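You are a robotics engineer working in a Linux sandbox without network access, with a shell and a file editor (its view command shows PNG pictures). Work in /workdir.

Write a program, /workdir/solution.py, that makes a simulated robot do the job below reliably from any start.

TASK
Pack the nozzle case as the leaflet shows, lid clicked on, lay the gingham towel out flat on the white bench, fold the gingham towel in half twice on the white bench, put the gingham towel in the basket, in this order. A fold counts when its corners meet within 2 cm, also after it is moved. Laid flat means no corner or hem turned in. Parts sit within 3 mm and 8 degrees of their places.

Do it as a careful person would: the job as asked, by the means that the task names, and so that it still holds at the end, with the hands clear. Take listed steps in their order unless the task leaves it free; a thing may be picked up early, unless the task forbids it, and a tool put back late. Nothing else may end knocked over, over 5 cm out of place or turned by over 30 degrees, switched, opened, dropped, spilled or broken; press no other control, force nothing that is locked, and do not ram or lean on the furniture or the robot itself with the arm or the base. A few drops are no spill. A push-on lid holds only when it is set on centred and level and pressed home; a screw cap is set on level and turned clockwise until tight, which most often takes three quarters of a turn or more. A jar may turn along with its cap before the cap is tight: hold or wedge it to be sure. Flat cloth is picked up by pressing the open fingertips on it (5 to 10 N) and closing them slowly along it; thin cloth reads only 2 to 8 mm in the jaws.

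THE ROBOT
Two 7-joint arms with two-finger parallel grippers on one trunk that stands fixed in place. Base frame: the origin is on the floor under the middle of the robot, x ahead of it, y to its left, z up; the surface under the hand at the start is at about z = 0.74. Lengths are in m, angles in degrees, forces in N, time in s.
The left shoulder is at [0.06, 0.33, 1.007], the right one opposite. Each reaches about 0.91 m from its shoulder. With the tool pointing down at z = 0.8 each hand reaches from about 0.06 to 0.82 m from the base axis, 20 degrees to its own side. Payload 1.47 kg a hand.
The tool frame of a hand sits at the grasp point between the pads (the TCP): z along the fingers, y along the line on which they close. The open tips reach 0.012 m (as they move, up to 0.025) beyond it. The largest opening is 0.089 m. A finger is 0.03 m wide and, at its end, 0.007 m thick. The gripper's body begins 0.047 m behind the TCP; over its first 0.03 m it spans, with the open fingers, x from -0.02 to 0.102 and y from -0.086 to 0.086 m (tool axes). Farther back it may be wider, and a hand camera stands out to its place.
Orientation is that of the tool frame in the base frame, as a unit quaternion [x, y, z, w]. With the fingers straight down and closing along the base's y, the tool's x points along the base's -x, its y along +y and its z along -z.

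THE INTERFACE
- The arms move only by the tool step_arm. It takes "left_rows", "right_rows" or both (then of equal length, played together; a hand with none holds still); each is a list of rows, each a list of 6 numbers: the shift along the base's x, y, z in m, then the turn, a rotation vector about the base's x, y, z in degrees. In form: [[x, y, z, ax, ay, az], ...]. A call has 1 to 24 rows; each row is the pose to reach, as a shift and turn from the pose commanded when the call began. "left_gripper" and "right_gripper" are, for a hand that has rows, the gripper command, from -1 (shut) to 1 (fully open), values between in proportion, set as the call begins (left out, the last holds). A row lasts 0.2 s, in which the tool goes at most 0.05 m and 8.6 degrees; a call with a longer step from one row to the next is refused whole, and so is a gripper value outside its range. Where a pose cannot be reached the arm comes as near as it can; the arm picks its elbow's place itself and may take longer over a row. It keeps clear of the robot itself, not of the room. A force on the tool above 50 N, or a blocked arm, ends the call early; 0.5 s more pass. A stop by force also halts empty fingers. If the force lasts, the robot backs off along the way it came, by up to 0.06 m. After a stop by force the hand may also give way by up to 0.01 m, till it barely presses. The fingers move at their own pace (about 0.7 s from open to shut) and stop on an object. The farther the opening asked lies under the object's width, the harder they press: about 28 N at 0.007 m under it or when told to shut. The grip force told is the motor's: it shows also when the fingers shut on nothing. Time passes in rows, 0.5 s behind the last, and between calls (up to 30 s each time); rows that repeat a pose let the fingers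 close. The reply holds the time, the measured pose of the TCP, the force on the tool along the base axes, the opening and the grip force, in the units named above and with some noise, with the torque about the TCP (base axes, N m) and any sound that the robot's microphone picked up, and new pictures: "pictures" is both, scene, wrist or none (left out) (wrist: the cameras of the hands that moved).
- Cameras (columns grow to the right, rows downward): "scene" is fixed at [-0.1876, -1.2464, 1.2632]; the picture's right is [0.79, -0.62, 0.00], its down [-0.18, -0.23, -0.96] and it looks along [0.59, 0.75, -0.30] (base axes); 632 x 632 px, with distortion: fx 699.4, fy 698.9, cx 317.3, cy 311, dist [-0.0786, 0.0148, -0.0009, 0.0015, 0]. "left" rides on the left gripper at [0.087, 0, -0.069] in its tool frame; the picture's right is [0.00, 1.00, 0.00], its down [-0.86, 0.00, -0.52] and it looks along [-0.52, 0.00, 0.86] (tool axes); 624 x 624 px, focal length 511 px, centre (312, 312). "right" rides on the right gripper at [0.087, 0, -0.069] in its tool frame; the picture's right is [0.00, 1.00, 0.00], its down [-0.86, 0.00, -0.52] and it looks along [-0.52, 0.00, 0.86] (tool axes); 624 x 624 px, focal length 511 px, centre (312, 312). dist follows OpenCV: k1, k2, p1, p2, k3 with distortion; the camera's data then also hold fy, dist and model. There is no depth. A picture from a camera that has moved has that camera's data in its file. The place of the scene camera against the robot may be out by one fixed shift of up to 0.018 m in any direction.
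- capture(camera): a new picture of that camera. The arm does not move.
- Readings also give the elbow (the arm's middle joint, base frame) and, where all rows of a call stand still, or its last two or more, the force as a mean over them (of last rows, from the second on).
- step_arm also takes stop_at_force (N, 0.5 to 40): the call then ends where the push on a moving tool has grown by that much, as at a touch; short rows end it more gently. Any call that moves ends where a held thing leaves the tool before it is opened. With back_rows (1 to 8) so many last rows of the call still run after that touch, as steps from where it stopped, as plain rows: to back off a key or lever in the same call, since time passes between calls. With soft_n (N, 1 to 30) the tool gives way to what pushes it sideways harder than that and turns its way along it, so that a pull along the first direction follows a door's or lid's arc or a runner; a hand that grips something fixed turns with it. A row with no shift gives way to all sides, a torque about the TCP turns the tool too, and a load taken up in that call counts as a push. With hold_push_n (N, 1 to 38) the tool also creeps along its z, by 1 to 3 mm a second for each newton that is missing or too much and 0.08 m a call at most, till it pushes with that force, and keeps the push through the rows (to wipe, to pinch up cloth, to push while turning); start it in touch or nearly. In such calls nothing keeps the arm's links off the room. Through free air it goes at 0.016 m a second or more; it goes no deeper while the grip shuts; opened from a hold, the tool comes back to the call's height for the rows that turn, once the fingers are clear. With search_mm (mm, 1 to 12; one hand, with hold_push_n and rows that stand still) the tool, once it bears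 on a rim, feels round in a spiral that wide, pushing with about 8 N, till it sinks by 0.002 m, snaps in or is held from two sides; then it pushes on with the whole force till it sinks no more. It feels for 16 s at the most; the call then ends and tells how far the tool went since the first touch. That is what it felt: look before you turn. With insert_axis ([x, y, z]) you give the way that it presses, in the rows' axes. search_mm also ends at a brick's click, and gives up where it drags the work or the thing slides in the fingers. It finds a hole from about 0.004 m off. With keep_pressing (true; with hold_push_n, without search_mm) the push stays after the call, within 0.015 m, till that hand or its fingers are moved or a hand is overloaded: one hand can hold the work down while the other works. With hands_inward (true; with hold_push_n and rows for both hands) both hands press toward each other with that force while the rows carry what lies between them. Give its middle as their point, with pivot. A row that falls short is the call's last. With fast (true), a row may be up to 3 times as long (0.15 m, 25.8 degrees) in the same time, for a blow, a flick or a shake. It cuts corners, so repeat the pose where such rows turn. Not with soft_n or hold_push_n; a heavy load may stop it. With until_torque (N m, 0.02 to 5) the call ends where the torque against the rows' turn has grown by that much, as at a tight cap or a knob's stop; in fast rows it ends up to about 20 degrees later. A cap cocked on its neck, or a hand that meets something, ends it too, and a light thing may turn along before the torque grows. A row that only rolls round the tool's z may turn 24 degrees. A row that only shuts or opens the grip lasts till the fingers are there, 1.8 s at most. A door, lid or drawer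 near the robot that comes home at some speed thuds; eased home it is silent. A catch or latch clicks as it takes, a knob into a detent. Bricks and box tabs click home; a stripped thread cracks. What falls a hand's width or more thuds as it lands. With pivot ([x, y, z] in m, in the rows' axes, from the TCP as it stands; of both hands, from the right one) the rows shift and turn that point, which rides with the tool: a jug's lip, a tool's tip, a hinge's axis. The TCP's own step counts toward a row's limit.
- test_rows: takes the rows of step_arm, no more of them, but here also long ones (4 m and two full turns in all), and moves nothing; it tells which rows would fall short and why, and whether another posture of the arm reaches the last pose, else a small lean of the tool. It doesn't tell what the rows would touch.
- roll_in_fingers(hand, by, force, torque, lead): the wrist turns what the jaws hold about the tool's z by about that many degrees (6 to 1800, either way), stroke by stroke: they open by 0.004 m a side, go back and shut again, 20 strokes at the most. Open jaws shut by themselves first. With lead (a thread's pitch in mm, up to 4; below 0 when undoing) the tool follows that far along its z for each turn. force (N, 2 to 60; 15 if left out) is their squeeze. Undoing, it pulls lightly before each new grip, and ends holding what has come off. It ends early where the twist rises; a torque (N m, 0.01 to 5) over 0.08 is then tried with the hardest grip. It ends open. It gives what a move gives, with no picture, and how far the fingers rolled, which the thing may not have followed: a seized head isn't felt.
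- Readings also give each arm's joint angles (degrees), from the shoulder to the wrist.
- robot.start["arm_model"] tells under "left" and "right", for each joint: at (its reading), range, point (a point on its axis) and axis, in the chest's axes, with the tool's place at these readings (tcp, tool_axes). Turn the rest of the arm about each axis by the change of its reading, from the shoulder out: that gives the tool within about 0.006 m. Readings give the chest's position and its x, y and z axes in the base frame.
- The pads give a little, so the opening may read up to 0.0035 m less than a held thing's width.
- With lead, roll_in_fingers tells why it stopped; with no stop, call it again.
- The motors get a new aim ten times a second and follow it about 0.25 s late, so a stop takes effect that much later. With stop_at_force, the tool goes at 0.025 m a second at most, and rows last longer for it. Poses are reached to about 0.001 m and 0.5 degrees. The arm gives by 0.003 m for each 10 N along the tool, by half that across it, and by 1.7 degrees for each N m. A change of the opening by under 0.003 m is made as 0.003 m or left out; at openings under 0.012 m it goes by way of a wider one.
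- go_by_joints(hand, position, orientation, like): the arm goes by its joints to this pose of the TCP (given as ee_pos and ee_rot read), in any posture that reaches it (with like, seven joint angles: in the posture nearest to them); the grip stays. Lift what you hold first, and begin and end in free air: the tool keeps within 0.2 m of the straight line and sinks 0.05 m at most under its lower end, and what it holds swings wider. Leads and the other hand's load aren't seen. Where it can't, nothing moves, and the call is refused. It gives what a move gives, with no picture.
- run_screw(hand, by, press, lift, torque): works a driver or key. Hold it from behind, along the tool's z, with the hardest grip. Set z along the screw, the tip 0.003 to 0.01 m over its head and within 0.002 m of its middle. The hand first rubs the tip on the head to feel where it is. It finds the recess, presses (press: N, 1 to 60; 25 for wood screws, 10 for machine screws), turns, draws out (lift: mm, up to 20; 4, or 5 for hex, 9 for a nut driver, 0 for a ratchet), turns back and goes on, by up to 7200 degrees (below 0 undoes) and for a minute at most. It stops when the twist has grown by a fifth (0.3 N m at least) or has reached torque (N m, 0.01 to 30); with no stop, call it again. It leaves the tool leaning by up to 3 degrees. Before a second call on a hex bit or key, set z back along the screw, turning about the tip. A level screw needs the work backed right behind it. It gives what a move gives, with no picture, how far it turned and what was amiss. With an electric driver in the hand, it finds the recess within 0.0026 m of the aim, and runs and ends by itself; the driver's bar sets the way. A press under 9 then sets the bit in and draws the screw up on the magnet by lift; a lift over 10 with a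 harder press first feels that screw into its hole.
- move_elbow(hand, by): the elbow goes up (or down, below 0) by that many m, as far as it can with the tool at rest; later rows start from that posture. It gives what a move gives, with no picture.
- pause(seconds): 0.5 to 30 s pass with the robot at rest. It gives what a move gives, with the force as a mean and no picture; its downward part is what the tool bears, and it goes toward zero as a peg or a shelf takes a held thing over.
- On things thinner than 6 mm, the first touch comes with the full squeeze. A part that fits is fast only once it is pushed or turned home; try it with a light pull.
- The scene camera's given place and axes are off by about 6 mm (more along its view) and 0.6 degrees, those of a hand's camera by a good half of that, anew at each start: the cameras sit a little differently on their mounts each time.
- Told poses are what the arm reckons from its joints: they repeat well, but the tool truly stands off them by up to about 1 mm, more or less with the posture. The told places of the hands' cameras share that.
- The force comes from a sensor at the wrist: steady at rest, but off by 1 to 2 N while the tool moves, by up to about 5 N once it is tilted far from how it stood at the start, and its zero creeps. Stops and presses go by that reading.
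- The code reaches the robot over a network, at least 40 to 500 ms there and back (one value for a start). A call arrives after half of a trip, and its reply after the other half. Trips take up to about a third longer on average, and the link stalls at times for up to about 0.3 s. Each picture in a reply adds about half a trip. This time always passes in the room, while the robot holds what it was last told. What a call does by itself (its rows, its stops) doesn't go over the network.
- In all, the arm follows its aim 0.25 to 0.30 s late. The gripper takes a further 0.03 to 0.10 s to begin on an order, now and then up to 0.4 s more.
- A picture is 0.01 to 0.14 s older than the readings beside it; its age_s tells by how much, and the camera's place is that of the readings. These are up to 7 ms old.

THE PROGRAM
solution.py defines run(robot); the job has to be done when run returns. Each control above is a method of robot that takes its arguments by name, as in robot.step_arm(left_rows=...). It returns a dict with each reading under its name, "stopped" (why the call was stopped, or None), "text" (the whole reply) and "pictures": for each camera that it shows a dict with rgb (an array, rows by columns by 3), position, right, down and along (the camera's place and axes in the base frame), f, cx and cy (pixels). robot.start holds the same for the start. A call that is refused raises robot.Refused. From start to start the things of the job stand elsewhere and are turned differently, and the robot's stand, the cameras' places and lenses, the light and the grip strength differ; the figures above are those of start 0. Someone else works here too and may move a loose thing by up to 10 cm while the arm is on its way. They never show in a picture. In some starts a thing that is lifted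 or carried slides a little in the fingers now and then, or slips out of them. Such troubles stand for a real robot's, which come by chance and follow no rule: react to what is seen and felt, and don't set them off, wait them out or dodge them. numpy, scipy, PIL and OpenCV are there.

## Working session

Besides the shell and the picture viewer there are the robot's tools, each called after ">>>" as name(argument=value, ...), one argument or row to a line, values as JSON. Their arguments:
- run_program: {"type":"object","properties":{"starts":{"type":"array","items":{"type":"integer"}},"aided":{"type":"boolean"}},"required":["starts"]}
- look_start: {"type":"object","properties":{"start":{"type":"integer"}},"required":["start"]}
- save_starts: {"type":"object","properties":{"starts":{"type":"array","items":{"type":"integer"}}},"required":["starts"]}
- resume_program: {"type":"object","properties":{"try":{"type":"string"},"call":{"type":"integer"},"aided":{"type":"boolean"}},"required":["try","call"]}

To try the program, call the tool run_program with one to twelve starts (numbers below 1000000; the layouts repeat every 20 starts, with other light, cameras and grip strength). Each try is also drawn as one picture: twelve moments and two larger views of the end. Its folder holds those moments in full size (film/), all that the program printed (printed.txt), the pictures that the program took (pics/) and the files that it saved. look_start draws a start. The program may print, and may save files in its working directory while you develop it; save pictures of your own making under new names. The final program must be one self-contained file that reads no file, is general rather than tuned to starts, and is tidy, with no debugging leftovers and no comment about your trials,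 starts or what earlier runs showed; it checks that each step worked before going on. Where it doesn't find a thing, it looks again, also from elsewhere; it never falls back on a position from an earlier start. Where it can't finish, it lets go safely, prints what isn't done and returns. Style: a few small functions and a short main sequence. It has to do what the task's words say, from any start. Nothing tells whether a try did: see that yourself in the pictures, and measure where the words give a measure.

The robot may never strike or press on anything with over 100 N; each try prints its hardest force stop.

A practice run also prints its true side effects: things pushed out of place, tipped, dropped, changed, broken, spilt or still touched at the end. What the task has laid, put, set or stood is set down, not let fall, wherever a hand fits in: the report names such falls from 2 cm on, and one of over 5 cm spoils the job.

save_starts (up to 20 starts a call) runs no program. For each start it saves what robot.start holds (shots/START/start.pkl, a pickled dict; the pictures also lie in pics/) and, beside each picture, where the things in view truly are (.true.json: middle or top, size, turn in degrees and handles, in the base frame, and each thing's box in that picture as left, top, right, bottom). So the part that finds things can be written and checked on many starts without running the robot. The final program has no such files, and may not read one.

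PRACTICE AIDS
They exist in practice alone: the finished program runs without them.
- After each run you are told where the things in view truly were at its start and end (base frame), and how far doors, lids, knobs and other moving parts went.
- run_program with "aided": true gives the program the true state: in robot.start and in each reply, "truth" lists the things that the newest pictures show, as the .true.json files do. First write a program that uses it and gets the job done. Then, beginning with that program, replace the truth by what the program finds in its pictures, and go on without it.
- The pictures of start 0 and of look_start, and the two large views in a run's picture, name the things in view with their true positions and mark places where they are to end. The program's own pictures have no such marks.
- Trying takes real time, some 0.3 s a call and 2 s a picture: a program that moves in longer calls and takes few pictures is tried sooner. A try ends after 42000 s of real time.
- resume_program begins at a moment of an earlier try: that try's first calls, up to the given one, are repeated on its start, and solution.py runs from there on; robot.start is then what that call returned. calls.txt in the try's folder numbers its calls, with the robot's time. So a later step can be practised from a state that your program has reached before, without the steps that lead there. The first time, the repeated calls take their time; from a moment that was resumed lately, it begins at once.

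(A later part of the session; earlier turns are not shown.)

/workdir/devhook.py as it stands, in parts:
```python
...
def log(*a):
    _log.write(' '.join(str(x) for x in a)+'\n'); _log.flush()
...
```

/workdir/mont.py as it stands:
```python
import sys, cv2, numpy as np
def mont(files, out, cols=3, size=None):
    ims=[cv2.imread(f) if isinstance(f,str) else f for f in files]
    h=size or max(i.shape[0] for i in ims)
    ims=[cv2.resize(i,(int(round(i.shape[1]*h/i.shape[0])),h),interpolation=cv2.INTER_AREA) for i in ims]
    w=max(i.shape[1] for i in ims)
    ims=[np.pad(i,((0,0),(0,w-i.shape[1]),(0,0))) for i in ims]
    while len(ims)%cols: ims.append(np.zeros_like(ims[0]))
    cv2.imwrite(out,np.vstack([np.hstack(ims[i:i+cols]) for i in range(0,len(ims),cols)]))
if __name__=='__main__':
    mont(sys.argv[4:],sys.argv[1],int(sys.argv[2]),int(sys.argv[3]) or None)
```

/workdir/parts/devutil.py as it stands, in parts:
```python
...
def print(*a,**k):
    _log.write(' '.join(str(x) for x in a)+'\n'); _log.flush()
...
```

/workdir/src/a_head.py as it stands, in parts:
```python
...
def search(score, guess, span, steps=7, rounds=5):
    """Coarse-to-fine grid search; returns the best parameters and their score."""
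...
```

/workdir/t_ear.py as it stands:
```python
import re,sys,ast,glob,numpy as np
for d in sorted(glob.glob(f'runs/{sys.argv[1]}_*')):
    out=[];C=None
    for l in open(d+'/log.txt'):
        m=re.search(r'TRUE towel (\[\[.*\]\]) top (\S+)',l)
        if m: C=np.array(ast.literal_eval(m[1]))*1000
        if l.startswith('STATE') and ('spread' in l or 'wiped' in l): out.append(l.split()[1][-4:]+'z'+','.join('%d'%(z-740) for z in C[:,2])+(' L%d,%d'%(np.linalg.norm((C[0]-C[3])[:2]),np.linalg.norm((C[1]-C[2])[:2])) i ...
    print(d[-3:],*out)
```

>>> run_program(
  starts=[806,807,818,813,814,812,816,804,810,802,805,800],
  aided=true,
)

```text
start 806: the program ran to its end; ended at 245 s after 136 calls; force stops 0; side effects: none; picture: runs/019_start806/film.png
truly, at the start (base frame, m): nozzle case middle [0.503, -0.208, 0.76], turned -94.0 degrees; large piping nozzle middle [0.423, -0.138, 0.764], turned -94.0 degrees; large piping nozzle middle [0.355, -0.177, 0.764], turned -94.0 degrees; large piping nozzle middle [0.417, -0.224, 0.764], turned -94.0 degrees; large piping nozzle middle [0.35, -0.263, 0.764], turned -94.0 degrees; small piping nozzle middle [0.358, -0.134, 0.759], turned -94.0 degrees; small piping nozzle middle [0.42, -0.181, 0.759], turned -94.0 degrees; small piping nozzle middle [0.352, -0.22, 0.759], turned -94.0 degrees; small piping nozzle middle [0.415, -0.267, 0.759], turned -94.0 degrees; nozzle case lid middle [0.588, -0.213, 0.769], turned -94.0 degrees; gingham towel middle [0.454, 0.123, 0.762], its own corners [[0.441, 0.147, 0.741], [0.523, 0.0, 0.745], [0.374, 0.018, 0.741], [0.417, 0.293, 0.761]], 21% lying open; white bench top [0.596, 0.145, 0.74], turned -90.0 degrees; basket top [0.476, 0.564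, 0.745], turned -90.0 degrees; draining tray middle [0.464, -0.205, 0.744], turned -94.0 degrees; nozzle leaflet middle [0.773, 0.165, 0.873], turned -100.0 degrees
truly, at the end (base frame, m): nozzle case middle [0.503, -0.208, 0.76], turned -94.0 degrees; large piping nozzle middle [0.423, -0.138, 0.764], turned -94.0 degrees; large piping nozzle middle [0.355, -0.177, 0.764], turned -94.0 degrees; large piping nozzle middle [0.417, -0.224, 0.764], turned -94.0 degrees; large piping nozzle middle [0.35, -0.263, 0.764], turned -94.0 degrees; small piping nozzle middle [0.358, -0.134, 0.759], turned -94.0 degrees; small piping nozzle middle [0.42, -0.181, 0.759], turned -94.0 degrees; small piping nozzle middle [0.352, -0.22, 0.759], turned -94.0 degrees; small piping nozzle middle [0.415, -0.267, 0.759], turned -94.0 degrees; nozzle case lid middle [0.588, -0.213, 0.769], turned -94.0 degrees; gingham towel middle [0.476, 0.548, 0.755], its own corners [[0.523, 0.452, 0.753], [0.539, 0.478, 0.746], [0.511, 0.452, 0.752], [0.503, 0.468, 0.766]], 22% lying open; white bench top [0.596, 0.145, 0.74], turned -90.0 degrees; basket top [0.476, 0.564, 0.745], turned -90.0 degrees; draining tray middle [0.464, -0.205, 0.744], turned -94.0 degrees; basket middle [0.476, 0.564, 0.762], turned -90.0 degrees
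done 245.1

start 807: the program ran to its end; ended at 282 s after 133 calls; force stops 0; side effects: none; picture: runs/019_start807/film.png
truly, at the start (base frame, m): nozzle case middle [0.501, -0.234, 0.76], turned -92.0 degrees; large piping nozzle middle [0.418, -0.167, 0.764], turned -92.0 degrees; large piping nozzle middle [0.352, -0.208, 0.764], turned -92.0 degrees; large piping nozzle middle [0.415, -0.253, 0.764], turned -92.0 degrees; large piping nozzle middle [0.349, -0.294, 0.764], turned -92.0 degrees; small piping nozzle middle [0.353, -0.165, 0.759], turned -92.0 degrees; small piping nozzle middle [0.417, -0.21, 0.759], turned -92.0 degrees; small piping nozzle middle [0.35, -0.251, 0.759], turned -92.0 degrees; small piping nozzle middle [0.414, -0.296, 0.759], turned -92.0 degrees; nozzle case lid middle [0.586, -0.237, 0.769], turned -92.0 degrees; gingham towel middle [0.454, 0.123, 0.762], its own corners [[0.441, 0.147, 0.741], [0.523, 0.0, 0.745], [0.374, 0.018, 0.741], [0.417, 0.293, 0.761]], 21% lying open; white bench top [0.596, 0.145, 0.74], turned -90.0 degrees; basket top [0.471, 0.506, 0.745], turned -98.0 degrees; draining tray middle [0.461, -0.233, 0.744], turned -92.0 degrees
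truly, at the end (base frame, m): nozzle case middle [0.501, -0.234, 0.76], turned -92.0 degrees; large piping nozzle middle [0.418, -0.167, 0.764], turned -92.0 degrees; large piping nozzle middle [0.352, -0.208, 0.764], turned -92.0 degrees; large piping nozzle middle [0.415, -0.253, 0.764], turned -92.0 degrees; large piping nozzle middle [0.349, -0.294, 0.764], turned -92.0 degrees; small piping nozzle middle [0.353, -0.165, 0.759], turned -92.0 degrees; small piping nozzle middle [0.417, -0.21, 0.759], turned -92.0 degrees; small piping nozzle middle [0.35, -0.251, 0.759], turned -92.0 degrees; small piping nozzle middle [0.414, -0.296, 0.759], turned -92.0 degrees; nozzle case lid middle [0.586, -0.237, 0.769], turned -92.0 degrees; gingham towel middle [0.469, 0.504, 0.749], its own corners [[0.552, 0.4, 0.747], [0.572, 0.413, 0.746], [0.568, 0.404, 0.757], [0.577, 0.441, 0.76]], 27% lying open; white bench top [0.596, 0.145, 0.74], turned -90.0 degrees; basket top [0.471, 0.507, 0.745], turned -98.0 degrees; draining tray middle [0.461, -0.233, 0.744], turned -92.0 degrees; basket middle [0.471, 0.507, 0.762], turned -98.0 degrees
done 281.8

start 818: the program ran to its end; ended at 159 s after 87 calls; force stops 0; side effects: none; picture: runs/019_start818/film.png
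truly, at the start (base frame, m): nozzle case middle [0.45, -0.24, 0.76], turned -89.0 degrees; large piping nozzle middle [0.365, -0.176, 0.764], turned -89.0 degrees; large piping nozzle middle [0.3, -0.22, 0.764], turned -89.0 degrees; large piping nozzle middle [0.366, -0.262, 0.764], turned -89.0 degrees; large piping nozzle middle [0.301, -0.306, 0.764], turned -89.0 degrees; small piping nozzle middle [0.3, -0.177, 0.759], turned -89.0 degrees; small piping nozzle middle [0.365, -0.219, 0.759], turned -89.0 degrees; small piping nozzle middle [0.301, -0.263, 0.759], turned -89.0 degrees; small piping nozzle middle [0.366, -0.305, 0.759], turned -89.0 degrees; nozzle case lid middle [0.535, -0.239, 0.769], turned -89.0 degrees; gingham towel middle [0.404, 0.123, 0.762], its own corners [[0.391, 0.147, 0.741], [0.473, 0.0, 0.745], [0.324, 0.018, 0.741], [0.367, 0.293, 0.761]], 21% lying open; white bench top [0.546, 0.145, 0.74], turned -90.0 degrees; draining tray middle [0.41, -0.24, 0.744], turned -89.0 degrees; nozzle leaflet middle [0.714, 0.114, 0.873], turned -99.0 degrees
truly, at the end (base frame, m): nozzle case middle [0.45, -0.24, 0.76], turned -89.0 degrees; large piping nozzle middle [0.365, -0.176, 0.764], turned -89.0 degrees; large piping nozzle middle [0.366, -0.262, 0.764], turned -89.0 degrees; large piping nozzle middle [0.301, -0.306, 0.764], turned -89.0 degrees; small piping nozzle middle [0.3, -0.177, 0.759], turned -89.0 degrees; small piping nozzle middle [0.365, -0.219, 0.759], turned -89.0 degrees; small piping nozzle middle [0.301, -0.263, 0.759], turned -89.0 degrees; nozzle case lid middle [0.535, -0.239, 0.769], turned -89.0 degrees; gingham towel middle [0.382, 0.136, 0.741], its own corners [[0.539, 0.373, 0.741], [0.533, -0.095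, 0.741], [0.233, -0.098, 0.756], [0.224, 0.363, 0.741]], 98% lying open; white bench top [0.546, 0.145, 0.74], turned -90.0 degrees; basket top [0.413, 0.528, 0.745], turned -89.0 degrees; draining tray middle [0.41, -0.24, 0.744], turned -89.0 degrees; basket middle [0.413, 0.528, 0.762], turned -89.0 degrees
setback not flat

start 813: the program ran to its end; ended at 109 s after 55 calls; force stops 0; side effects: none; picture: runs/019_start813/film.png
truly, at the start (base frame, m): nozzle case middle [0.453, -0.385, 0.76], turned -93.0 degrees; large piping nozzle middle [0.372, -0.316, 0.764], turned -93.0 degrees; large piping nozzle middle [0.305, -0.355, 0.764], turned -93.0 degrees; large piping nozzle middle [0.367, -0.402, 0.764], turned -93.0 degrees; large piping nozzle middle [0.3, -0.441, 0.764], turned -93.0 degrees; small piping nozzle middle [0.307, -0.312, 0.759], turned -93.0 degrees; small piping nozzle middle [0.37, -0.359, 0.759], turned -93.0 degrees; small piping nozzle middle [0.302, -0.398, 0.759], turned -93.0 degrees; small piping nozzle middle [0.365, -0.445, 0.759], turned -93.0 degrees; nozzle case lid middle [0.538, -0.39, 0.769], turned -93.0 degrees; gingham towel middle [0.404, -0.027, 0.762], its own corners [[0.391, -0.003, 0.741], [0.473, -0.15, 0.745], [0.324, -0.132, 0.741], [0.367, 0.143, 0.761]], 21% lying open; white bench top [0.546, -0.005, 0.74], turned -90.0 degrees; basket top [0.399, 0.371, 0.745], turned -89.0 degrees; draining tray middle [0.413, -0.383, 0.744], turned -93.0 degrees; nozzle leaflet middle [0.716, -0.041, 0.873], turned -84.0 degrees
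truly, at the end (base frame, m): nozzle case middle [0.453, -0.385, 0.76], turned -93.0 degrees; large piping nozzle middle [0.372, -0.316, 0.764], turned -93.0 degrees; large piping nozzle middle [0.305, -0.355, 0.764], turned -93.0 degrees; large piping nozzle middle [0.367, -0.402, 0.764], turned -93.0 degrees; large piping nozzle middle [0.3, -0.441, 0.764], turned -93.0 degrees; small piping nozzle middle [0.307, -0.312, 0.759], turned -93.0 degrees; small piping nozzle middle [0.37, -0.359, 0.759], turned -93.0 degrees; small piping nozzle middle [0.302, -0.398, 0.759], turned -93.0 degrees; small piping nozzle middle [0.365, -0.445, 0.759], turned -93.0 degrees; nozzle case lid middle [0.538, -0.39, 0.769], turned -93.0 degrees; gingham towel middle [0.433, -0.002, 0.742], its own corners [[0.271, 0.227, 0.741], [0.318, -0.236, 0.743], [0.607, -0.193, 0.746], [0.58, 0.214, 0.757]], 89% lying open; white bench top [0.546, -0.005, 0.74], turned -90.0 degrees; basket top [0.399, 0.371, 0.745], turned -89.0 degrees; draining tray middle [0.413, -0.383, 0.744], turned -93.0 degrees; basket middle [0.399, 0.371, 0.762], turned -89.0 degrees; nozzle leaflet middle [0.716, -0.041, 0.873], turned -84.0 degrees
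setback not flat

start 814: the program ran to its end; ended at 264 s after 130 calls; force stops 0; side effects: none; picture: runs/019_start814/film.png
truly, at the start (base frame, m): nozzle case middle [0.651, -0.28, 0.76], turned -90.0 degrees; large piping nozzle middle [0.566, -0.216, 0.764], turned -90.0 degrees; large piping nozzle middle [0.501, -0.259, 0.764], turned -90.0 degrees; large piping nozzle middle [0.566, -0.302, 0.764], turned -90.0 degrees; large piping nozzle middle [0.501, -0.345, 0.764], turned -90.0 degrees; small piping nozzle middle [0.501, -0.216, 0.759], turned -90.0 degrees; small piping nozzle middle [0.566, -0.259, 0.759], turned -90.0 degrees; small piping nozzle middle [0.501, -0.302, 0.759], turned -90.0 degrees; small piping nozzle middle [0.566, -0.345, 0.759], turned -90.0 degrees; nozzle case lid middle [0.736, -0.28, 0.769], turned -90.0 degrees; gingham towel middle [0.604, 0.073, 0.762], its own corners [[0.591, 0.097, 0.741], [0.673, -0.05, 0.745], [0.524, -0.032, 0.741], [0.567, 0.243, 0.761]], 21% lying open; white bench top [0.746, 0.095, 0.74], turned -90.0 degrees; basket top [0.591, 0.497, 0.745], turned -88.0 degrees; draining tray middle [0.611, -0.28, 0.744], turned -90.0 degrees
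truly, at the end (base frame, m): nozzle case middle [0.651, -0.28, 0.76], turned -90.0 degrees; large piping nozzle middle [0.566, -0.216, 0.764], turned -90.0 degrees; large piping nozzle middle [0.501, -0.259, 0.764], turned -90.0 degrees; large piping nozzle middle [0.566, -0.302, 0.764], turned -90.0 degrees; large piping nozzle middle [0.501, -0.345, 0.764], turned -90.0 degrees; small piping nozzle middle [0.501, -0.216, 0.759], turned -90.0 degrees; small piping nozzle middle [0.566, -0.259, 0.759], turned -90.0 degrees; small piping nozzle middle [0.501, -0.302, 0.759], turned -90.0 degrees; small piping nozzle middle [0.566, -0.345, 0.759], turned -90.0 degrees; nozzle case lid middle [0.736, -0.28, 0.769], turned -90.0 degrees; gingham towel middle [0.605, 0.486, 0.749], its own corners [[0.71, 0.408, 0.758], [0.727, 0.423, 0.746], [0.72, 0.408, 0.746], [0.702, 0.407, 0.755]], 27% lying open; basket top [0.591, 0.498, 0.745], turned -88.0 degrees; draining tray middle [0.611, -0.28, 0.744], turned -90.0 degrees; basket middle [0.591, 0.498, 0.762], turned -88.0 degrees
done 264.2

start 812: the program ran to its end; ended at 288 s after 135 calls; force stops 0; side effects: none; picture: runs/019_start812/film.png
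truly, at the start (base frame, m): nozzle case middle [0.605, -0.347, 0.76], turned -91.0 degrees; large piping nozzle middle [0.521, -0.281, 0.764], turned -91.0 degrees; large piping nozzle middle [0.455, -0.323, 0.764], turned -91.0 degrees; large piping nozzle middle [0.52, -0.367, 0.764], turned -91.0 degrees; large piping nozzle middle [0.454, -0.409, 0.764], turned -91.0 degrees; small piping nozzle middle [0.456, -0.28, 0.759], turned -91.0 degrees; small piping nozzle middle [0.52, -0.324, 0.759], turned -91.0 degrees; small piping nozzle middle [0.455, -0.366, 0.759], turned -91.0 degrees; small piping nozzle middle [0.519, -0.41, 0.759], turned -91.0 degrees; nozzle case lid middle [0.69, -0.348, 0.769], turned -91.0 degrees; gingham towel middle [0.554, -0.027, 0.762], its own corners [[0.541, -0.002, 0.741], [0.623, -0.15, 0.745], [0.474, -0.132, 0.741], [0.517, 0.143, 0.761]], 21% lying open; white bench top [0.696, -0.005, 0.74], turned -90.0 degrees; draining tray middle [0.565, -0.346, 0.744], turned -91.0 degrees; nozzle leaflet middle [0.863, -0.004, 0.873], turned -85.0 degrees
truly, at the end (base frame, m): nozzle case middle [0.605, -0.347, 0.76], turned -91.0 degrees; large piping nozzle middle [0.455, -0.323, 0.764], turned -91.0 degrees; large piping nozzle middle [0.52, -0.367, 0.764], turned -91.0 degrees; large piping nozzle middle [0.454, -0.409, 0.764], turned -91.0 degrees; small piping nozzle middle [0.456, -0.28, 0.759], turned -91.0 degrees; small piping nozzle middle [0.52, -0.324, 0.759], turned -91.0 degrees; small piping nozzle middle [0.455, -0.366, 0.759], turned -91.0 degrees; small piping nozzle middle [0.519, -0.41, 0.759], turned -91.0 degrees; nozzle case lid middle [0.69, -0.348, 0.769], turned -91.0 degrees; gingham towel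 middle [0.539, 0.392, 0.749], its own corners [[0.659, 0.328, 0.746], [0.642, 0.318, 0.754], [0.652, 0.321, 0.765], [0.651, 0.335, 0.771]], 26% lying open; basket top [0.534, 0.405, 0.745], turned -83.0 degrees; draining tray middle [0.565, -0.346, 0.744], turned -91.0 degrees; basket middle [0.534, 0.405, 0.762], turned -83.0 degrees
done 287.1

start 816: the program ran to its end; ended at 229 s after 135 calls; force stops 0; side effects: none; picture: runs/019_start816/film.png
truly, at the start (base frame, m): nozzle case middle [0.601, -0.38, 0.76], turned -90.0 degrees; large piping nozzle middle [0.516, -0.315, 0.764], turned -90.0 degrees; large piping nozzle middle [0.451, -0.358, 0.764], turned -90.0 degrees; large piping nozzle middle [0.516, -0.401, 0.764], turned -90.0 degrees; large piping nozzle middle [0.451, -0.444, 0.764], turned -90.0 degrees; small piping nozzle middle [0.451, -0.315, 0.759], turned -90.0 degrees; small piping nozzle middle [0.516, -0.358, 0.759], turned -90.0 degrees; small piping nozzle middle [0.451, -0.401, 0.759], turned -90.0 degrees; small piping nozzle middle [0.516, -0.444, 0.759], turned -90.0 degrees; nozzle case lid middle [0.686, -0.38, 0.769], turned -90.0 degrees; gingham towel middle [0.554, -0.027, 0.762], its own corners [[0.541, -0.002, 0.741], [0.623, -0.15, 0.745], [0.474, -0.132, 0.741], [0.517, 0.143, 0.761]], 21% lying open; white bench top [0.696, -0.005, 0.74], turned -90.0 degrees; draining tray middle [0.561, -0.38, 0.744], turned -90.0 degrees; basket middle [0.541, 0.351, 0.762], turned -99.0 degrees
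truly, at the end (base frame, m): nozzle case middle [0.601, -0.38, 0.76], turned -90.0 degrees; large piping nozzle middle [0.451, -0.358, 0.764], turned -90.0 degrees; large piping nozzle middle [0.516, -0.401, 0.764], turned -90.0 degrees; large piping nozzle middle [0.451, -0.444, 0.764], turned -90.0 degrees; small piping nozzle middle [0.516, -0.358, 0.759], turned -90.0 degrees; small piping nozzle middle [0.451, -0.401, 0.759], turned -90.0 degrees; small piping nozzle middle [0.516, -0.444, 0.759], turned -90.0 degrees; nozzle case lid middle [0.686, -0.38, 0.769], turned -90.0 degrees; gingham towel middle [0.542, 0.338, 0.75], its own corners [[0.63, 0.24, 0.746], [0.616, 0.236, 0.747], [0.618, 0.235, 0.752], [0.622, 0.242, 0.763]], 26% lying open; white bench top [0.696, -0.005, 0.74], turned -90.0 degrees; basket top [0.54, 0.353, 0.745], turned -99.0 degrees; draining tray middle [0.561, -0.38, 0.744], turned -90.0 degrees; basket middle [0.54, 0.353, 0.762], turned -99.0 degrees
done 229.3

start 804: the program ran to its end; ended at 246 s after 136 calls; force stops 0; side effects: none; picture: runs/019_start804/film.png
truly, at the start (base frame, m): nozzle case middle [0.503, -0.43, 0.76], turned -88.0 degrees; large piping nozzle middle [0.416, -0.369, 0.764], turned -88.0 degrees; large piping nozzle middle [0.353, -0.414, 0.764], turned -88.0 degrees; large piping nozzle middle [0.419, -0.455, 0.764], turned -88.0 degrees; large piping nozzle middle [0.356, -0.5, 0.764], turned -88.0 degrees; small piping nozzle middle [0.351, -0.371, 0.759], turned -88.0 degrees; small piping nozzle middle [0.418, -0.412, 0.759], turned -88.0 degrees; small piping nozzle middle [0.354, -0.457, 0.759], turned -88.0 degrees; small piping nozzle middle [0.421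, -0.498, 0.759], turned -88.0 degrees; nozzle case lid middle [0.588, -0.427, 0.769], turned -88.0 degrees; gingham towel middle [0.454, -0.077, 0.762], its own corners [[0.441, -0.052, 0.741], [0.523, -0.2, 0.745], [0.374, -0.182, 0.741], [0.417, 0.093, 0.761]], 21% lying open; white bench top [0.596, -0.055, 0.74], turned -90.0 degrees; draining tray middle [0.463, -0.432, 0.744], turned -88.0 degrees; nozzle leaflet middle [0.756, -0.03, 0.873], turned -81.0 degrees
truly, at the end (base frame, m): nozzle case middle [0.503, -0.43, 0.76], turned -88.0 degrees; large piping nozzle middle [0.416, -0.369, 0.764], turned -88.0 degrees; large piping nozzle middle [0.353, -0.414, 0.764], turned -88.0 degrees; large piping nozzle middle [0.419, -0.455, 0.764], turned -88.0 degrees; large piping nozzle middle [0.356, -0.5, 0.764], turned -88.0 degrees; small piping nozzle middle [0.351, -0.371, 0.759], turned -88.0 degrees; small piping nozzle middle [0.418, -0.412, 0.759], turned -88.0 degrees; small piping nozzle middle [0.354, -0.457, 0.759], turned -88.0 degrees; small piping nozzle middle [0.421, -0.498, 0.759], turned -88.0 degrees; nozzle case lid middle [0.588, -0.427, 0.769], turned -88.0 degrees; gingham towel middle [0.486, 0.339, 0.749], its own corners [[0.606, 0.274, 0.748], [0.599, 0.265, 0.75], [0.598, 0.265, 0.751], [0.603, 0.275, 0.765]], 26% lying open; white bench top [0.596, -0.055, 0.74], turned -90.0 degrees; basket top [0.484, 0.351, 0.745], turned -87.0 degrees; draining tray middle [0.463, -0.432, 0.744], turned -88.0 degrees; basket middle [0.484, 0.351, 0.762], turned -87.0 degrees; purple t-shirt middle [0.794, 0.382, 0.776], its own corners (two of the hem, then the upper outer ends) [[0.801, 0.303, 0.745], [0.791, 0.375, 0.745], [0.893, 0.431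, 0.745], [0.719, 0.326, 0.745]], the middle of its top edge [0.818, 0.466, 0.749], 20% lying open
done 245.3

start 810: the program ran to its end; ended at 269 s after 132 calls; force stops 0; side effects: none; picture: runs/019_start810/film.png
truly, at the start (base frame, m): nozzle case middle [0.554, -0.278, 0.76], turned -92.0 degrees; large piping nozzle middle [0.472, -0.21, 0.764], turned -92.0 degrees; large piping nozzle middle [0.405, -0.25, 0.764], turned -92.0 degrees; large piping nozzle middle [0.468, -0.296, 0.764], turned -92.0 degrees; large piping nozzle middle [0.401, -0.336, 0.764], turned -92.0 degrees; small piping nozzle middle [0.407, -0.207, 0.759], turned -92.0 degrees; small piping nozzle middle [0.47, -0.253, 0.759], turned -92.0 degrees; small piping nozzle middle [0.403, -0.293, 0.759], turned -92.0 degrees; small piping nozzle middle [0.466, -0.339, 0.759], turned -92.0 degrees; nozzle case lid middle [0.639, -0.281, 0.769], turned -92.0 degrees; gingham towel middle [0.504, 0.073, 0.762], its own corners [[0.491, 0.097, 0.741], [0.573, -0.05, 0.745], [0.424, -0.032, 0.741], [0.467, 0.243, 0.761]], 21% lying open; white bench top [0.646, 0.095, 0.74], turned -90.0 degrees; draining tray middle [0.514, -0.276, 0.744], turned -92.0 degrees
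truly, at the end (base frame, m): nozzle case middle [0.554, -0.278, 0.76], turned -92.0 degrees; large piping nozzle middle [0.405, -0.25, 0.764], turned -92.0 degrees; large piping nozzle middle [0.468, -0.296, 0.764], turned -92.0 degrees; large piping nozzle middle [0.401, -0.336, 0.764], turned -92.0 degrees; small piping nozzle middle [0.47, -0.253, 0.759], turned -92.0 degrees; small piping nozzle middle [0.403, -0.293, 0.759], turned -92.0 degrees; small piping nozzle middle [0.466, -0.339, 0.759], turned -92.0 degrees; nozzle case lid middle [0.639, -0.281, 0.769], turned -92.0 degrees; gingham towel middle [0.487, 0.437, 0.748], its own corners [[0.599, 0.366, 0.746], [0.6, 0.362, 0.75], [0.601, 0.363, 0.757], [0.602, 0.376, 0.762]], 26% lying open; white bench top [0.646, 0.095, 0.74], turned -90.0 degrees; basket top [0.479, 0.448, 0.745], turned -85.0 degrees; draining tray middle [0.514, -0.276, 0.744], turned -92.0 degrees; basket middle [0.479, 0.448, 0.762], turned -85.0 degrees
done 268.9

start 802: the program ran to its end; ended at 299 s after 146 calls; force stops 0; side effects: none; picture: runs/019_start802/film.png
truly, at the start (base frame, m): nozzle case middle [0.555, -0.355, 0.76], turned -86.0 degrees; large piping nozzle middle [0.465, -0.297, 0.764], turned -86.0 degrees; large piping nozzle middle [0.403, -0.344, 0.764], turned -86.0 degrees; large piping nozzle middle [0.471, -0.382, 0.764], turned -86.0 degrees; large piping nozzle middle [0.41, -0.43, 0.764], turned -86.0 degrees; small piping nozzle middle [0.4, -0.301, 0.759], turned -86.0 degrees; small piping nozzle middle [0.468, -0.339, 0.759], turned -86.0 degrees; small piping nozzle middle [0.406, -0.387, 0.759], turned -86.0 degrees; small piping nozzle middle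 [0.474, -0.425, 0.759], turned -86.0 degrees; nozzle case lid middle [0.639, -0.349, 0.769], turned -86.0 degrees; gingham towel middle [0.504, 0.023, 0.762], its own corners [[0.491, 0.048, 0.741], [0.573, -0.1, 0.745], [0.424, -0.082, 0.741], [0.467, 0.193, 0.761]], 21% lying open; white bench top [0.646, 0.045, 0.74], turned -90.0 degrees; draining tray middle [0.515, -0.358, 0.744], turned -86.0 degrees
truly, at the end (base frame, m): nozzle case middle [0.555, -0.355, 0.76], turned -86.0 degrees; large piping nozzle middle [0.465, -0.297, 0.764], turned -86.0 degrees; large piping nozzle middle [0.403, -0.344, 0.764], turned -86.0 degrees; large piping nozzle middle [0.471, -0.382, 0.764], turned -86.0 degrees; large piping nozzle middle [0.41, -0.43, 0.764], turned -86.0 degrees; small piping nozzle middle [0.4, -0.301, 0.759], turned -86.0 degrees; small piping nozzle middle [0.468, -0.339, 0.759], turned -86.0 degrees; small piping nozzle middle [0.406, -0.387, 0.759], turned -86.0 degrees; small piping nozzle middle [0.474, -0.425, 0.759], turned -86.0 degrees; nozzle case lid middle [0.639, -0.349, 0.769], turned -86.0 degrees; gingham towel middle [0.498, 0.383, 0.748], its own corners [[0.618, 0.324, 0.746], [0.615, 0.321, 0.746], [0.616, 0.319, 0.749], [0.624, 0.336, 0.762]], 26% lying open; white bench top [0.646, 0.045, 0.74], turned -90.0 degrees; basket top [0.489, 0.399, 0.745], turned -79.0 degrees; draining tray middle [0.515, -0.358, 0.744], turned -86.0 degrees; basket middle [0.489, 0.399, 0.762], turned -79.0 degrees
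done 298.5

start 805: the program ran to its end; ended at 228 s after 134 calls; force stops 0; side effects: none; picture: runs/019_start805/film.png
truly, at the start (base frame, m): nozzle case middle [0.551, -0.38, 0.76], turned -90.0 degrees; large piping nozzle middle [0.466, -0.316, 0.764], turned -90.0 degrees; large piping nozzle middle [0.401, -0.359, 0.764], turned -90.0 degrees; large piping nozzle middle [0.466, -0.402, 0.764], turned -90.0 degrees; large piping nozzle middle [0.401, -0.445, 0.764], turned -90.0 degrees; small piping nozzle middle [0.401, -0.316, 0.759], turned -90.0 degrees; small piping nozzle middle [0.466, -0.359, 0.759], turned -90.0 degrees; small piping nozzle middle [0.401, -0.402, 0.759], turned -90.0 degrees; small piping nozzle middle [0.466, -0.445, 0.759], turned -90.0 degrees; nozzle case lid middle [0.636, -0.38, 0.769], turned -90.0 degrees; gingham towel middle [0.504, -0.027, 0.762], its own corners [[0.491, -0.003, 0.741], [0.573, -0.15, 0.745], [0.424, -0.132, 0.741], [0.467, 0.143, 0.761]], 21% lying open; white bench top [0.646, -0.005, 0.74], turned -90.0 degrees; basket top [0.498, 0.419, 0.745], turned -88.0 degrees; nozzle leaflet middle [0.816, -0.026, 0.873], turned -82.0 degrees
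truly, at the end (base frame, m): nozzle case middle [0.551, -0.38, 0.76], turned -90.0 degrees; large piping nozzle middle [0.466, -0.316, 0.764], turned -90.0 degrees; large piping nozzle middle [0.401, -0.359, 0.764], turned -90.0 degrees; large piping nozzle middle [0.466, -0.402, 0.764], turned -90.0 degrees; large piping nozzle middle [0.401, -0.445, 0.764], turned -90.0 degrees; small piping nozzle middle [0.401, -0.316, 0.759], turned -90.0 degrees; small piping nozzle middle [0.466, -0.359, 0.759], turned -90.0 degrees; small piping nozzle middle [0.401, -0.402, 0.759], turned -90.0 degrees; small piping nozzle middle [0.466, -0.445, 0.759], turned -90.0 degrees; nozzle case lid middle [0.636, -0.38, 0.769], turned -90.0 degrees; gingham towel middle [0.506, 0.414, 0.749], its own corners [[0.623, 0.342, 0.747], [0.613, 0.328, 0.746], [0.612, 0.328, 0.754], [0.612, 0.343, 0.763]], 27% lying open; white bench top [0.646, -0.005, 0.74], turned -90.0 degrees; basket top [0.498, 0.42, 0.745], turned -88.0 degrees; draining tray middle [0.511, -0.38, 0.744], turned -90.0 degrees; basket middle [0.498, 0.42, 0.762], turned -88.0 degrees
done 227.5

start 800: the program ran to its end; ended at 245 s after 137 calls; force stops 0; side effects: none; picture: runs/019_start800/film.png
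truly, at the start (base frame, m): nozzle case middle [0.501, -0.333, 0.76], turned -76.0 degrees; large piping nozzle middle [0.403, -0.291, 0.764], turned -76.0 degrees; large piping nozzle middle [0.35, -0.348, 0.764], turned -76.0 degrees; large piping nozzle middle [0.424, -0.374, 0.764], turned -76.0 degrees; large piping nozzle middle [0.371, -0.431, 0.764], turned -76.0 degrees; small piping nozzle middle [0.34, -0.306, 0.759], turned -76.0 degrees; small piping nozzle middle [0.413, -0.332, 0.759], turned -76.0 degrees; small piping nozzle middle [0.361, -0.39, 0.759], turned -76.0 degrees; small piping nozzle middle [0.434, -0.416, 0.759], turned -76.0 degrees; nozzle case lid middle [0.584, -0.312, 0.769], turned -76.0 degrees; gingham towel middle [0.454, 0.023, 0.762], its own corners [[0.441, 0.047, 0.741], [0.523, -0.1, 0.745], [0.374, -0.082, 0.741], [0.417, 0.193, 0.761]], 21% lying open; white bench top [0.596, 0.045, 0.74], turned -90.0 degrees; draining tray middle [0.462, -0.342, 0.744], turned -76.0 degrees
truly, at the end (base frame, m): nozzle case middle [0.501, -0.333, 0.76], turned -76.0 degrees; large piping nozzle middle [0.403, -0.291, 0.764], turned -76.0 degrees; large piping nozzle middle [0.35, -0.348, 0.764], turned -76.0 degrees; large piping nozzle middle [0.424, -0.374, 0.764], turned -76.0 degrees; large piping nozzle middle [0.371, -0.431, 0.764], turned -76.0 degrees; small piping nozzle middle [0.34, -0.306, 0.759], turned -76.0 degrees; small piping nozzle middle [0.413, -0.332, 0.759], turned -76.0 degrees; small piping nozzle middle [0.361, -0.39, 0.759], turned -76.0 degrees; small piping nozzle middle [0.434, -0.416, 0.759], turned -76.0 degrees; nozzle case lid middle [0.584, -0.312, 0.769], turned -76.0 degrees; gingham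 towel middle [0.445, 0.464, 0.749], its own corners [[0.545, 0.37, 0.755], [0.554, 0.384, 0.753], [0.546, 0.376, 0.749], [0.53, 0.387, 0.751]], 27% lying open; white bench top [0.596, 0.045, 0.74], turned -90.0 degrees; basket top [0.435, 0.471, 0.745], turned -93.0 degrees; draining tray middle [0.462, -0.342, 0.744], turned -76.0 degrees; basket middle [0.435, 0.471, 0.762], turned -93.0 degrees
done 245.1
```

```bash
cd /workdir; cat > sumf2.py <<'E'
import sys,re,ast,glob,numpy as np
def fmt(v): return '('+' '.join('%d'%round(x) for x in v)+')'
def mx(C,n): return max(np.linalg.norm((p-q)[:n]) for p in C for q in C)
for d in sorted(glob.glob(f'runs/{sys.argv[1]}_*')):
    L=open(d+'/log.txt').read().split('\n'); C=None; out=[]; tag=None; on=False; last=''
    def show(tag):
        if C is None: return
        if '1' in tag: out.append(f'{tag}{fmt(C[0]-C[1])}{fmt(C[3]-C[2])}')
        else: out.append(f'\n    {tag} '+''.join(fmt(c) for c in C-np.r_[C.mean(0)[:2],740])+f' {mx(C,2):.0f}/{mx(C,3):.0f} z{top:.0f}')
    for i,l in enumerate(L):
        m=re.search(r'TRUE towel (\[\[.*\]\]) top (\S+)',l)
        if m: C,top=np.array(ast.literal_eval(m[1]))*1000,(float(m[2])-.74)*1000
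        if tag and 'TRUE' not in l: show(tag); tag=None
        if l.startswith('VAR'): out.append(' '.join(re.findall(r': ([^,}]+)',l)))
        if l.startswith('SCENE'):
            t=l.split('_')[-1]
            if 'pinched' in t: on=True; out.append(last)
            if on and t in sys.argv[2:]: tag=t
        elif l.startswith('STATE') and on: show(l.split()[1])
        elif 'w0.000' in l and 'hold_push' in l and '> ' not in l: last='s'+'/'.join(re.findall(r' o(\d\S+)',l))
        elif l.startswith(('SETBACK','MISS')) and on: out.append(l[:50])
    if on: print(d[-3:],*out)
E
python sumf2.py 019 hang2 pinched3 hang3 | awk '/hang3/{n++; if(n%5!=4) next} {print}'; python t_ear.py 019
```

```text
800 40 25 0.006 0.12 24 1 s2.4/2.0 fold1(-8 -10 -2)(-18 -20 -3) s6.8/5.3 
    hang2 (1 -15 24)(12 -7 37)(3 25 20)(-16 -2 31) 40/40 z176 
    fold2 (0 -11 6)(10 2 8)(6 5 5)(-16 5 5) 25/25 z30 s3.5 
    pinched3 (0 -11 6)(10 1 8)(6 5 4)(-16 5 5) 25/25 z30 
    hang3 (1 -9 15)(11 3 13)(3 -2 10)(-14 9 11) 26/26 z31 
    basket (1 -9 15)(10 5 13)(2 -3 9)(-14 8 11) 24/24 z32
802 25 25 0.007 0.08 24 -1 s2.3/2.3 fold1(4 7 -1)(9 7 12) s5.5/5.5 
    hang2 (3 9 24)(-6 9 22)(-3 6 20)(7 -24 40) 35/40 z180 
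    fold2 (4 10 1)(-6 -6 1)(-6 -10 2)(7 7 16) 22/26 z29 s4.4 
    pinched3 (4 10 1)(-6 -6 1)(-5 -10 2)(7 7 17) 22/26 z29 
    hang3 (0 0 6)(-4 -4 6)(-2 -6 9)(6 10 22) 17/23 z27 
    basket (0 -1 6)(-3 -4 6)(-2 -6 9)(6 11 22) 19/24 z27
804 25 0 0.006 0.1 24 -1 s2.8/4.7 fold1(8 4 0)(7 3 17) s3.1/4.7 
    hang2 (7 12 26)(-6 8 20)(-8 8 19)(7 -28 35) 41/42 z179 
    fold2 (9 17 2)(-5 -4 3)(-4 -10 4)(0 -4 21) 30/30 z28 s6.5 
    pinched3 (10 16 2)(-4 -4 3)(-4 -10 4)(0 -2 21) 30/30 z29 
    hang3 (5 5 8)(-2 -3 9)(-4 -4 11)(2 3 24) 13/17 z31 
    basket (4 4 8)(-2 -5 10)(-4 -5 11)(2 5 25) 12/18 z25
805 0 0 0.005 0.08 4 -1 s2.3/2.3 fold1(8 2 1)(8 2 8) s3.1/4.7 
    hang2 (7 9 34)(-4 13 25)(-5 -6 26)(2 -17 34) 31/32 z184 
    fold2 (10 20 1)(-4 -3 1)(-5 -9 7)(-2 -7 17) 33/34 z30 s6.8 
    pinched3 (12 18 1)(-3 -5 1)(-4 -10 8)(-4 -3 17) 32/33 z30 
    hang3 (8 6 7)(-2 -6 6)(-3 -8 14)(-3 8 22) 18/21 z35 
    basket (8 7 7)(-2 -7 6)(-3 -7 14)(-3 8 23) 18/23 z35
806 0 0 0.007 0.1 4 1 s2.9/2.3 fold1(-6 -7 -3)(-23 -18 -4) s7.9/5.2 
    hang2 (3 -12 28)(11 -8 40)(6 22 25)(-20 0 33) 34/35 z182 
    fold2 (5 -11 1)(10 -2 6)(3 10 4)(-19 2 4) 29/29 z26 s4.3 
    pinched3 (6 -12 9)(8 4 9)(4 8 4)(-18 1 4) 26/27 z26 
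    hang3 (4 -8 15)(16 8 6)(-6 -8 12)(-14 9 28) 31/38 z47 
    basket (4 -10 13)(20 16 6)(-8 -10 12)(-16 6 26) 38/42 z46
807 25 0 0.006 0.07 24 -1 s2.9/2.9 fold1(-28 27 -6)(4 29 8) s5.5/4.1 
    hang2 (-9 34 13)(7 35 36)(1 -32 9)(0 -36 53) 71/81 z180 
    fold2 (-14 -7 3)(6 14 1)(3 -24 5)(6 17 18) 41/43 z29 s3.2 
    pinched3 (-11 -11 1)(9 10 1)(0 -20 7)(3 21 17) 41/42 z32 
    hang3 (-16 -14 7)(6 -1 6)(0 -11 17)(10 25 20) 46/48 z38 
    basket (-15 -14 7)(5 -2 6)(1 -10 17)(10 26 20) 48/50 z29
810 40 40 0.008 0.07 4 -1 s10.0/2.4 fold1(5 -3 2)(1 1 10) s7.2/6.8 
    hang2 (4 14 21)(-2 6 16)(-2 2 16)(2 -22 28) 37/38 z177 
    fold2 (5 11 1)(-3 -5 4)(-2 -6 11)(1 -1 17) 18/21 z18 s3.2 
    pinched3 (5 12 1)(-3 -4 4)(-2 -6 11)(1 0 17) 19/22 z17 
    hang3 (-2 2 6)(0 -2 10)(0 -2 17)(2 3 25) 5/19 z27 
    basket (-2 -1 6)(0 -5 10)(0 -4 17)(2 9 22) 14/19 z26
812 40 0 0.005 0.1 24 -1 s7.1/2.4 fold1(14 -5 5)(-11 -3 15) s7.1/7.5 
    hang2 (6 14 32)(-8 8 24)(2 0 22)(0 -20 31) 35/35 z180 
    fold2 (8 10 1)(-9 -4 10)(2 -6 18)(-1 0 28) 23/30 z28 s4.1 
    pinched3 (8 10 1)(-8 -5 10)(2 -7 18)(-2 1 27) 23/29 z27 
    hang3 (8 3 6)(-9 -7 15)(1 -4 25)(-1 7 33) 20/29 z33 
    basket (8 2 6)(-9 -8 14)(1 -4 25)(0 10 31) 20/27 z31
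814 0 25 0.007 0.07 4 1 s4.3/2.3 fold1(-16 -14 2)(-27 -23 0) s4.0/4.3 
    hang2 (0 -19 32)(12 -9 52)(12 33 35)(-22 -6 39) 53/53 z192 
    fold2 (-4 -19 7)(7 4 1)(9 27 1)(-13 -11 6) 48/48 z29 s4.0 
    pinched3 (-4 -19 9)(7 4 1)(9 27 1)(-13 -11 7) 48/48 z29 
    hang3 (-5 -4 17)(12 11 6)(6 -3 6)(-13 -4 14) 29/30 z30 
    basket (-5 -4 18)(12 12 6)(5 -4 6)(-13 -4 15) 30/31 z29
816 0 0 0.007 0.13 4 -1 s10.2/2.6 fold1(6 -3 0)(-2 -4 16) s7.7/5.1 
    hang2 (8 10 39)(-2 13 31)(-2 -2 33)(-4 -22 39) 35/36 z189 
    fold2 (8 14 1)(-4 -3 1)(-2 -5 5)(-4 -6 19) 23/29 z22 s4.5 
    pinched3 (10 14 1)(-4 -3 1)(-2 -5 5)(-4 -6 19) 24/30 z22 
    hang3 (9 3 6)(-5 -1 7)(-3 -2 11)(-1 1 25) 15/22 z40 
    basket (8 2 6)(-6 -2 7)(-4 -3 12)(0 4 23) 15/19 z38
800 adf1z1,2,1,19 adn1z1,1,3,19 ipedz1,1,1,13 L315,314
802 missz1,5,1,16 adf1z1,2,14,23 adn1z1,1,2,20 ipedz1,1,3,12 L315,313
804 adf1z1,2,20,21 adn1z1,5,5,17 ipedz1,4,4,13 L314,313
805 adf1z1,2,3,16 adn1z1,1,1,16 ipedz1,1,1,13 L313,312
806 adf1z1,2,31,36 adn1z1,2,1,15 ipedz1,1,1,12 L312,312
807 adf1z1,2,23,26 adn1z1,2,1,12 ipedz1,1,1,8 L314,314
810 adf1z1,3,6,20 adn1z1,4,1,17 ipedz1,4,1,12 L314,316
812 adf1z1,4,1,17 adn1z1,8,1,18 ipedz1,7,1,14 L316,313
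813 adf1z1,3,6,17 missz1,3,6,17 missz1,3,6,17 missz1,3,6,17 missz1,3,6,17
814 adf1z1,2,1,15 adn1z1,1,1,16 ipedz1,1,1,13 L313,313
816 adf1z1,2,9,15 adn1z1,2,9,16 ipedz1,1,6,13 L313,312
818 adf1z1,2,15,20 missz1,2,11,20 missz1,2,9,20 missz1,2,1,20 missz1,2,1,12
```

```bash
cd /workdir; python sumf2.py 019 laid2 hang3 | awk '/^8/{p=($1==804||$1==805||$1==816||$1==802)} p'; grep -h MISS runs/019_start81{3,8}/log.txt runs/019_start802/log.txt | cut -c1-200; grep -n "MISS" -B7 runs/019_start813/log.txt | head -24 | cut -c1-230
```

```text
802 25 25 0.007 0.08 24 -1 s2.3/2.3 fold1(4 7 -1)(9 7 12) s5.5/5.5 
    laid2 (4 10 1)(-6 -6 1)(-5 -10 2)(7 7 16) 22/25 z30 
    fold2 (4 10 1)(-6 -6 1)(-6 -10 2)(7 7 16) 22/26 z29 s4.4 
    hang3 (4 9 1)(-6 -7 1)(-6 -10 2)(6 7 16) 21/25 z40 
    hang3 (3 10 1)(-4 -7 1)(-4 -11 2)(6 8 17) 22/26 z89 
    hang3 (-2 15 1)(-4 -4 1)(-3 -9 1)(9 -2 15) 24/25 z90 
    hang3 (0 0 6)(-4 -4 6)(-2 -6 9)(6 10 22) 17/23 z27 
    hang3 (0 -1 6)(-4 -4 6)(-2 -6 9)(6 10 22) 18/23 z27 
    basket (0 -1 6)(-3 -4 6)(-2 -6 9)(6 11 22) 19/24 z27
804 25 0 0.006 0.1 24 -1 s2.8/4.7 fold1(8 4 0)(7 3 17) s3.1/4.7 
    laid2 (9 17 2)(-5 -4 3)(-4 -10 3)(0 -4 21) 30/30 z29 
    fold2 (9 17 2)(-5 -4 3)(-4 -10 4)(0 -4 21) 30/30 z28 s6.5 
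    hang3 (10 15 2)(-4 -5 3)(-5 -9 4)(-1 -1 21) 28/28 z41 
    hang3 (8 16 2)(-4 -5 2)(-4 -9 2)(0 -2 17) 28/28 z112 
    hang3 (4 9 7)(-4 1 2)(-4 -1 3)(4 -9 19) 18/22 z113 
    hang3 (5 5 8)(-2 -3 9)(-4 -4 11)(2 3 24) 13/17 z31 
    hang3 (4 4 8)(-2 -5 10)(-4 -5 11)(2 5 25) 12/18 z25 
    basket (4 4 8)(-2 -5 10)(-4 -5 11)(2 5 25) 12/18 z25
805 0 0 0.005 0.08 4 -1 s2.3/2.3 fold1(8 2 1)(8 2 8) s3.1/4.7 
    laid2 (9 19 1)(-4 -4 1)(-5 -9 7)(-1 -7 17) 31/32 z28 
    fold2 (10 20 1)(-4 -3 1)(-5 -9 7)(-2 -7 17) 33/34 z30 s6.8 
    hang3 (12 16 1)(-2 -7 1)(-4 -10 8)(-8 1 18) 31/31 z44 
    hang3 (10 17 1)(-2 -7 1)(-2 -11 8)(-6 0 17) 31/32 z97 
    hang3 (8 21 2)(-1 -3 1)(-2 -11 7)(-4 -6 20) 34/35 z99 
    hang3 (8 6 7)(-2 -6 6)(-3 -8 14)(-3 8 22) 18/21 z35 
    hang3 (8 7 7)(-2 -7 6)(-3 -7 14)(-3 8 23) 18/23 z35 
    basket (8 7 7)(-2 -7 6)(-3 -7 14)(-3 8 23) 18/23 z35
816 0 0 0.007 0.13 4 -1 s10.2/2.6 fold1(6 -3 0)(-2 -4 16) s7.7/5.1 
    laid2 (9 13 1)(-3 -3 1)(-1 -5 6)(-4 -6 19) 23/29 z26 
    fold2 (8 14 1)(-4 -3 1)(-2 -5 5)(-4 -6 19) 23/29 z22 s4.5 
    hang3 (11 12 1)(-3 -2 1)(-2 -4 5)(-5 -6 19) 24/30 z39 
    hang3 (12 14 1)(-4 -2 1)(-3 -3 2)(-4 -9 12) 28/30 z138 
    hang3 (14 10 22)(-8 8 12)(-4 -6 24)(-2 -11 36) 26/31 z139 
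    hang3 (9 3 6)(-5 -1 7)(-3 -2 11)(-1 1 25) 15/22 z40 
    hang3 (9 2 6)(-5 -2 7)(-3 -3 12)(0 2 24) 15/20 z38 
    basket (8 2 6)(-6 -2 7)(-4 -3 12)(0 4 23) 15/19 z38
MISS stopped in row 9 (left hand): the arm was blocked (forearm on something outside); the commanded pose is now the measured one
MISS stopped in row 9 (left hand): the arm was blocked (forearm on something outside); the commanded pose is now the measured one
MISS stopped in row 10 (left hand): the arm was blocked (forearm on something outside); the commanded pose is now the measured one
MISS stopped in row 12 (left hand): the arm was blocked (forearm on something outside); the commanded pose is now the measured one
MISS stopped in row 13 (left hand): the arm was blocked; the commanded pose is now the measured one
MISS something is in the way
MISS something is in the way
MISS something is in the way
MISS missed the towel
MISS missed the towel
45-    57.1 l[0.5244, 0.2039, 0.7703]y180 F[0.2, 0.0, -0.2] o27.5 e[0.18, 0.26, 1.27] r[0.5256, -0.1655, 0.7708]y180 F[-0.1, 0.1, 0.3] o28.1 e[0.16, -0.2, 1.25] w0.028  
46-    58.5 l[0.5067, 0.2047, 0.8386]y180 F[0.4, 0.1, -0.1] o27.5 e[0.12, 0.3, 1.3] r[0.5068, -0.1664, 0.8382]y180 F[0.2, -0.2, -0.1] o28.1 e[0.12, -0.25, 1.29]   
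47-    61.6 l[0.2681, -0.0142, 1.1961]y180 F[0.3, -0.1, -0.4] o88.7 e[0.02, 0.38, 1.3] r[0.3996, -0.4742, 0.92]y180 F[0.1, -0.1, 0.1] o88.7 e[-0.02, -0.49, 1.24] w0.089  
48-LOOK 005_left_overview t= 62.6 real=413 mountq 0.88
49-     TRUE towel [[0.271, 0.227, 0.741], [0.318, -0.236, 0.743], [0.607, -0.193, 0.746], [0.58, 0.214, 0.757]] top 0.766 open 0.89
50-STATE spreadf1 [462, 288, 412, 314] [4, 9, 3, 8] 0.897
51-    66.2 l[0.2743, 0.0965, 1.0299]y140 F[0.1, 0.2, -0.1] o39.9 e[0.0, 0.5, 1.24] r[0.3647, -0.353, 0.8857]y226 F[-0.1, 0.0, 0.0] o40.5 e[-0.01, -0.53, 1.22] w0.040  STOP stopped in row 9 (left hand): the arm was blocked (forear
52:MISS stopped in row 9 (left hand): the arm was blocked (forearm on something outside); the commanded pose is now the measured one
53-    67.3 l[0.2743, 0.0964, 1.03]y140 F[0.1, 0.3, 0.1] o39.9 e[0.0, 0.5, 1.24] r[0.3647, -0.353, 0.8858]y226 F[-0.2, -0.1, 0.1] o40.5 e[-0.01, -0.53, 1.22] w0.040  
54-    68.3 l[0.2741, 0.0967, 1.0301]y140 F[0.0, -0.1, 0.2] o39.9 e[0.01, 0.49, 1.25] r[0.3647, -0.3529, 0.8858]y226 F[-0.1, 0.1, 0.1] o40.5 e[-0.01, -0.53, 1.22]   
55-    70.7 l[0.2678, -0.0147, 1.1961]y180 F[0.2, 0.1, -0.1] o88.7 e[0.01, 0.38, 1.3] r[0.3999, -0.4742, 0.9198]y180 F[0.1, -0.3, 0.0] o88.7 e[-0.02, -0.49, 1.24] w0.089  
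56-LOOK 006_left_overview t= 71.7 real=438 mountq 0.88
57-STATE spreadmiss [464, 289, 410, 315] [3, 9, 3, 8] 0.897
58-    75.5 l[0.2746, 0.105, 1.0174]y137 F[-0.2, 0.2, -0.2] o40.5 e[-0.02, 0.5, 1.24] r[0.363, -0.3452, 0.8845]y229 F[-0.1, 0.0, 0.1] o40.5 e[-0.01, -0.53, 1.21] w0.040  STOP stopped in row 9 (left hand): the arm was blocked (fore
59:MISS stopped in row 9 (left hand): the arm was blocked (forearm on something outside); the commanded pose is now the measured one
60-    76.5 l[0.2746, 0.1049, 1.0173]y137 F[-0.2, 0.2, 0.2] o40.5 e[-0.01, 0.5, 1.24] r[0.363, -0.3451, 0.8845]y229 F[-0.1, 0.0, 0.1] o40.5 e[-0.01, -0.53, 1.21] w0.040  
61-    77.6 l[0.2744, 0.1052, 1.0174]y137 F[0.2, -0.1, -0.1] o40.5 e[-0.01, 0.48, 1.25] r[0.363, -0.3452, 0.8845]y229 F[-0.1, -0.1, 0.0] o40.5 e[-0.01, -0.53, 1.21]   
62-    80.1 l[0.2677, -0.0136, 1.1963]y180 F[0.1, 0.1, -0.8] o88.7 e[-0.0, 0.37, 1.3] r[0.4001, -0.4741, 0.9194]y180 F[0.0, 0.0, 0.2] o88.4 e[-0.02, -0.5, 1.24] w0.089  
63-LOOK 007_left_overview t= 81.2 real=466 mountq 0.88
64-STATE spreadmiss [463, 288, 413, 313] [4, 9, 3, 8] 0.897
65-    85.0 l[0.2755, 0.1174, 0.9986]y133 F[0.3, 0.2, 0.0] o39.6 e[-0.03, 0.49, 1.24] r[0.359, -0.3314, 0.8805]y235 F[0.0, 0.0, 0.1] o39.9 e[-0.0, -0.54, 1.21] w0.040  STOP stopped in row 10 (left hand): the arm was blocked (forea
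66:MISS stopped in row 10 (left hand): the arm was blocked (forearm on something outside); the commanded pose is now the measured one
67-    86.1 l[0.2755, 0.1175, 0.9986]y133 F[0.1, -0.1, 0.0] o39.6 e[-0.03, 0.49, 1.24] r[0.359, -0.3314, 0.8805]y235 F[0.0, -0.1, 0.0] o39.9 e[-0.0, -0.54, 1.21] w0.040  
68-    87.1 l[0.276, 0.1173, 0.9987]y133 F[0.3, 0.1, 0.1] o39.6 e[-0.02, 0.48, 1.25] r[0.359, -0.3313, 0.8805]y235 F[0.1, 0.0, 0.1] o39.9 e[-0.0, -0.54, 1.21]   
```

```bash
cd /workdir; ls runs/019_start804/*.png | xargs -n1 basename | tr '\n' ' '; python mont.py v/z4.png 4 400 $(for s in 804 805 810; do ls runs/019_start$s/*left_overview.png | tail -1; ls runs/019_start$s/*left_body.png;  ls runs/019_start$s/*hang3.png | sed -n 2p; done)
```

```text
001_left_overview.png 002_left_overview.png 003_left_overview.png 004_left_overview.png 005_left_overview.png 006_left_overview.png 007_left_overview.png 008_left_overview.png 009_scene_pinched1.png 010_scene_hang1.png 011_scene_laid1.png 012_left_overview.png 013_scene_pinched2.png 014_scene_hang2.png 015_scene_laid2.png 016_left_overview.png 017_left_look_around.png 018_left_body.png 019_scene_pinched3.png 020_scene_hang3.png 021_scene_hang3.png 022_scene_hang3.png 023_scene_hang3.png 024_scene_hang3.png 025_left_body.png film.png 
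```

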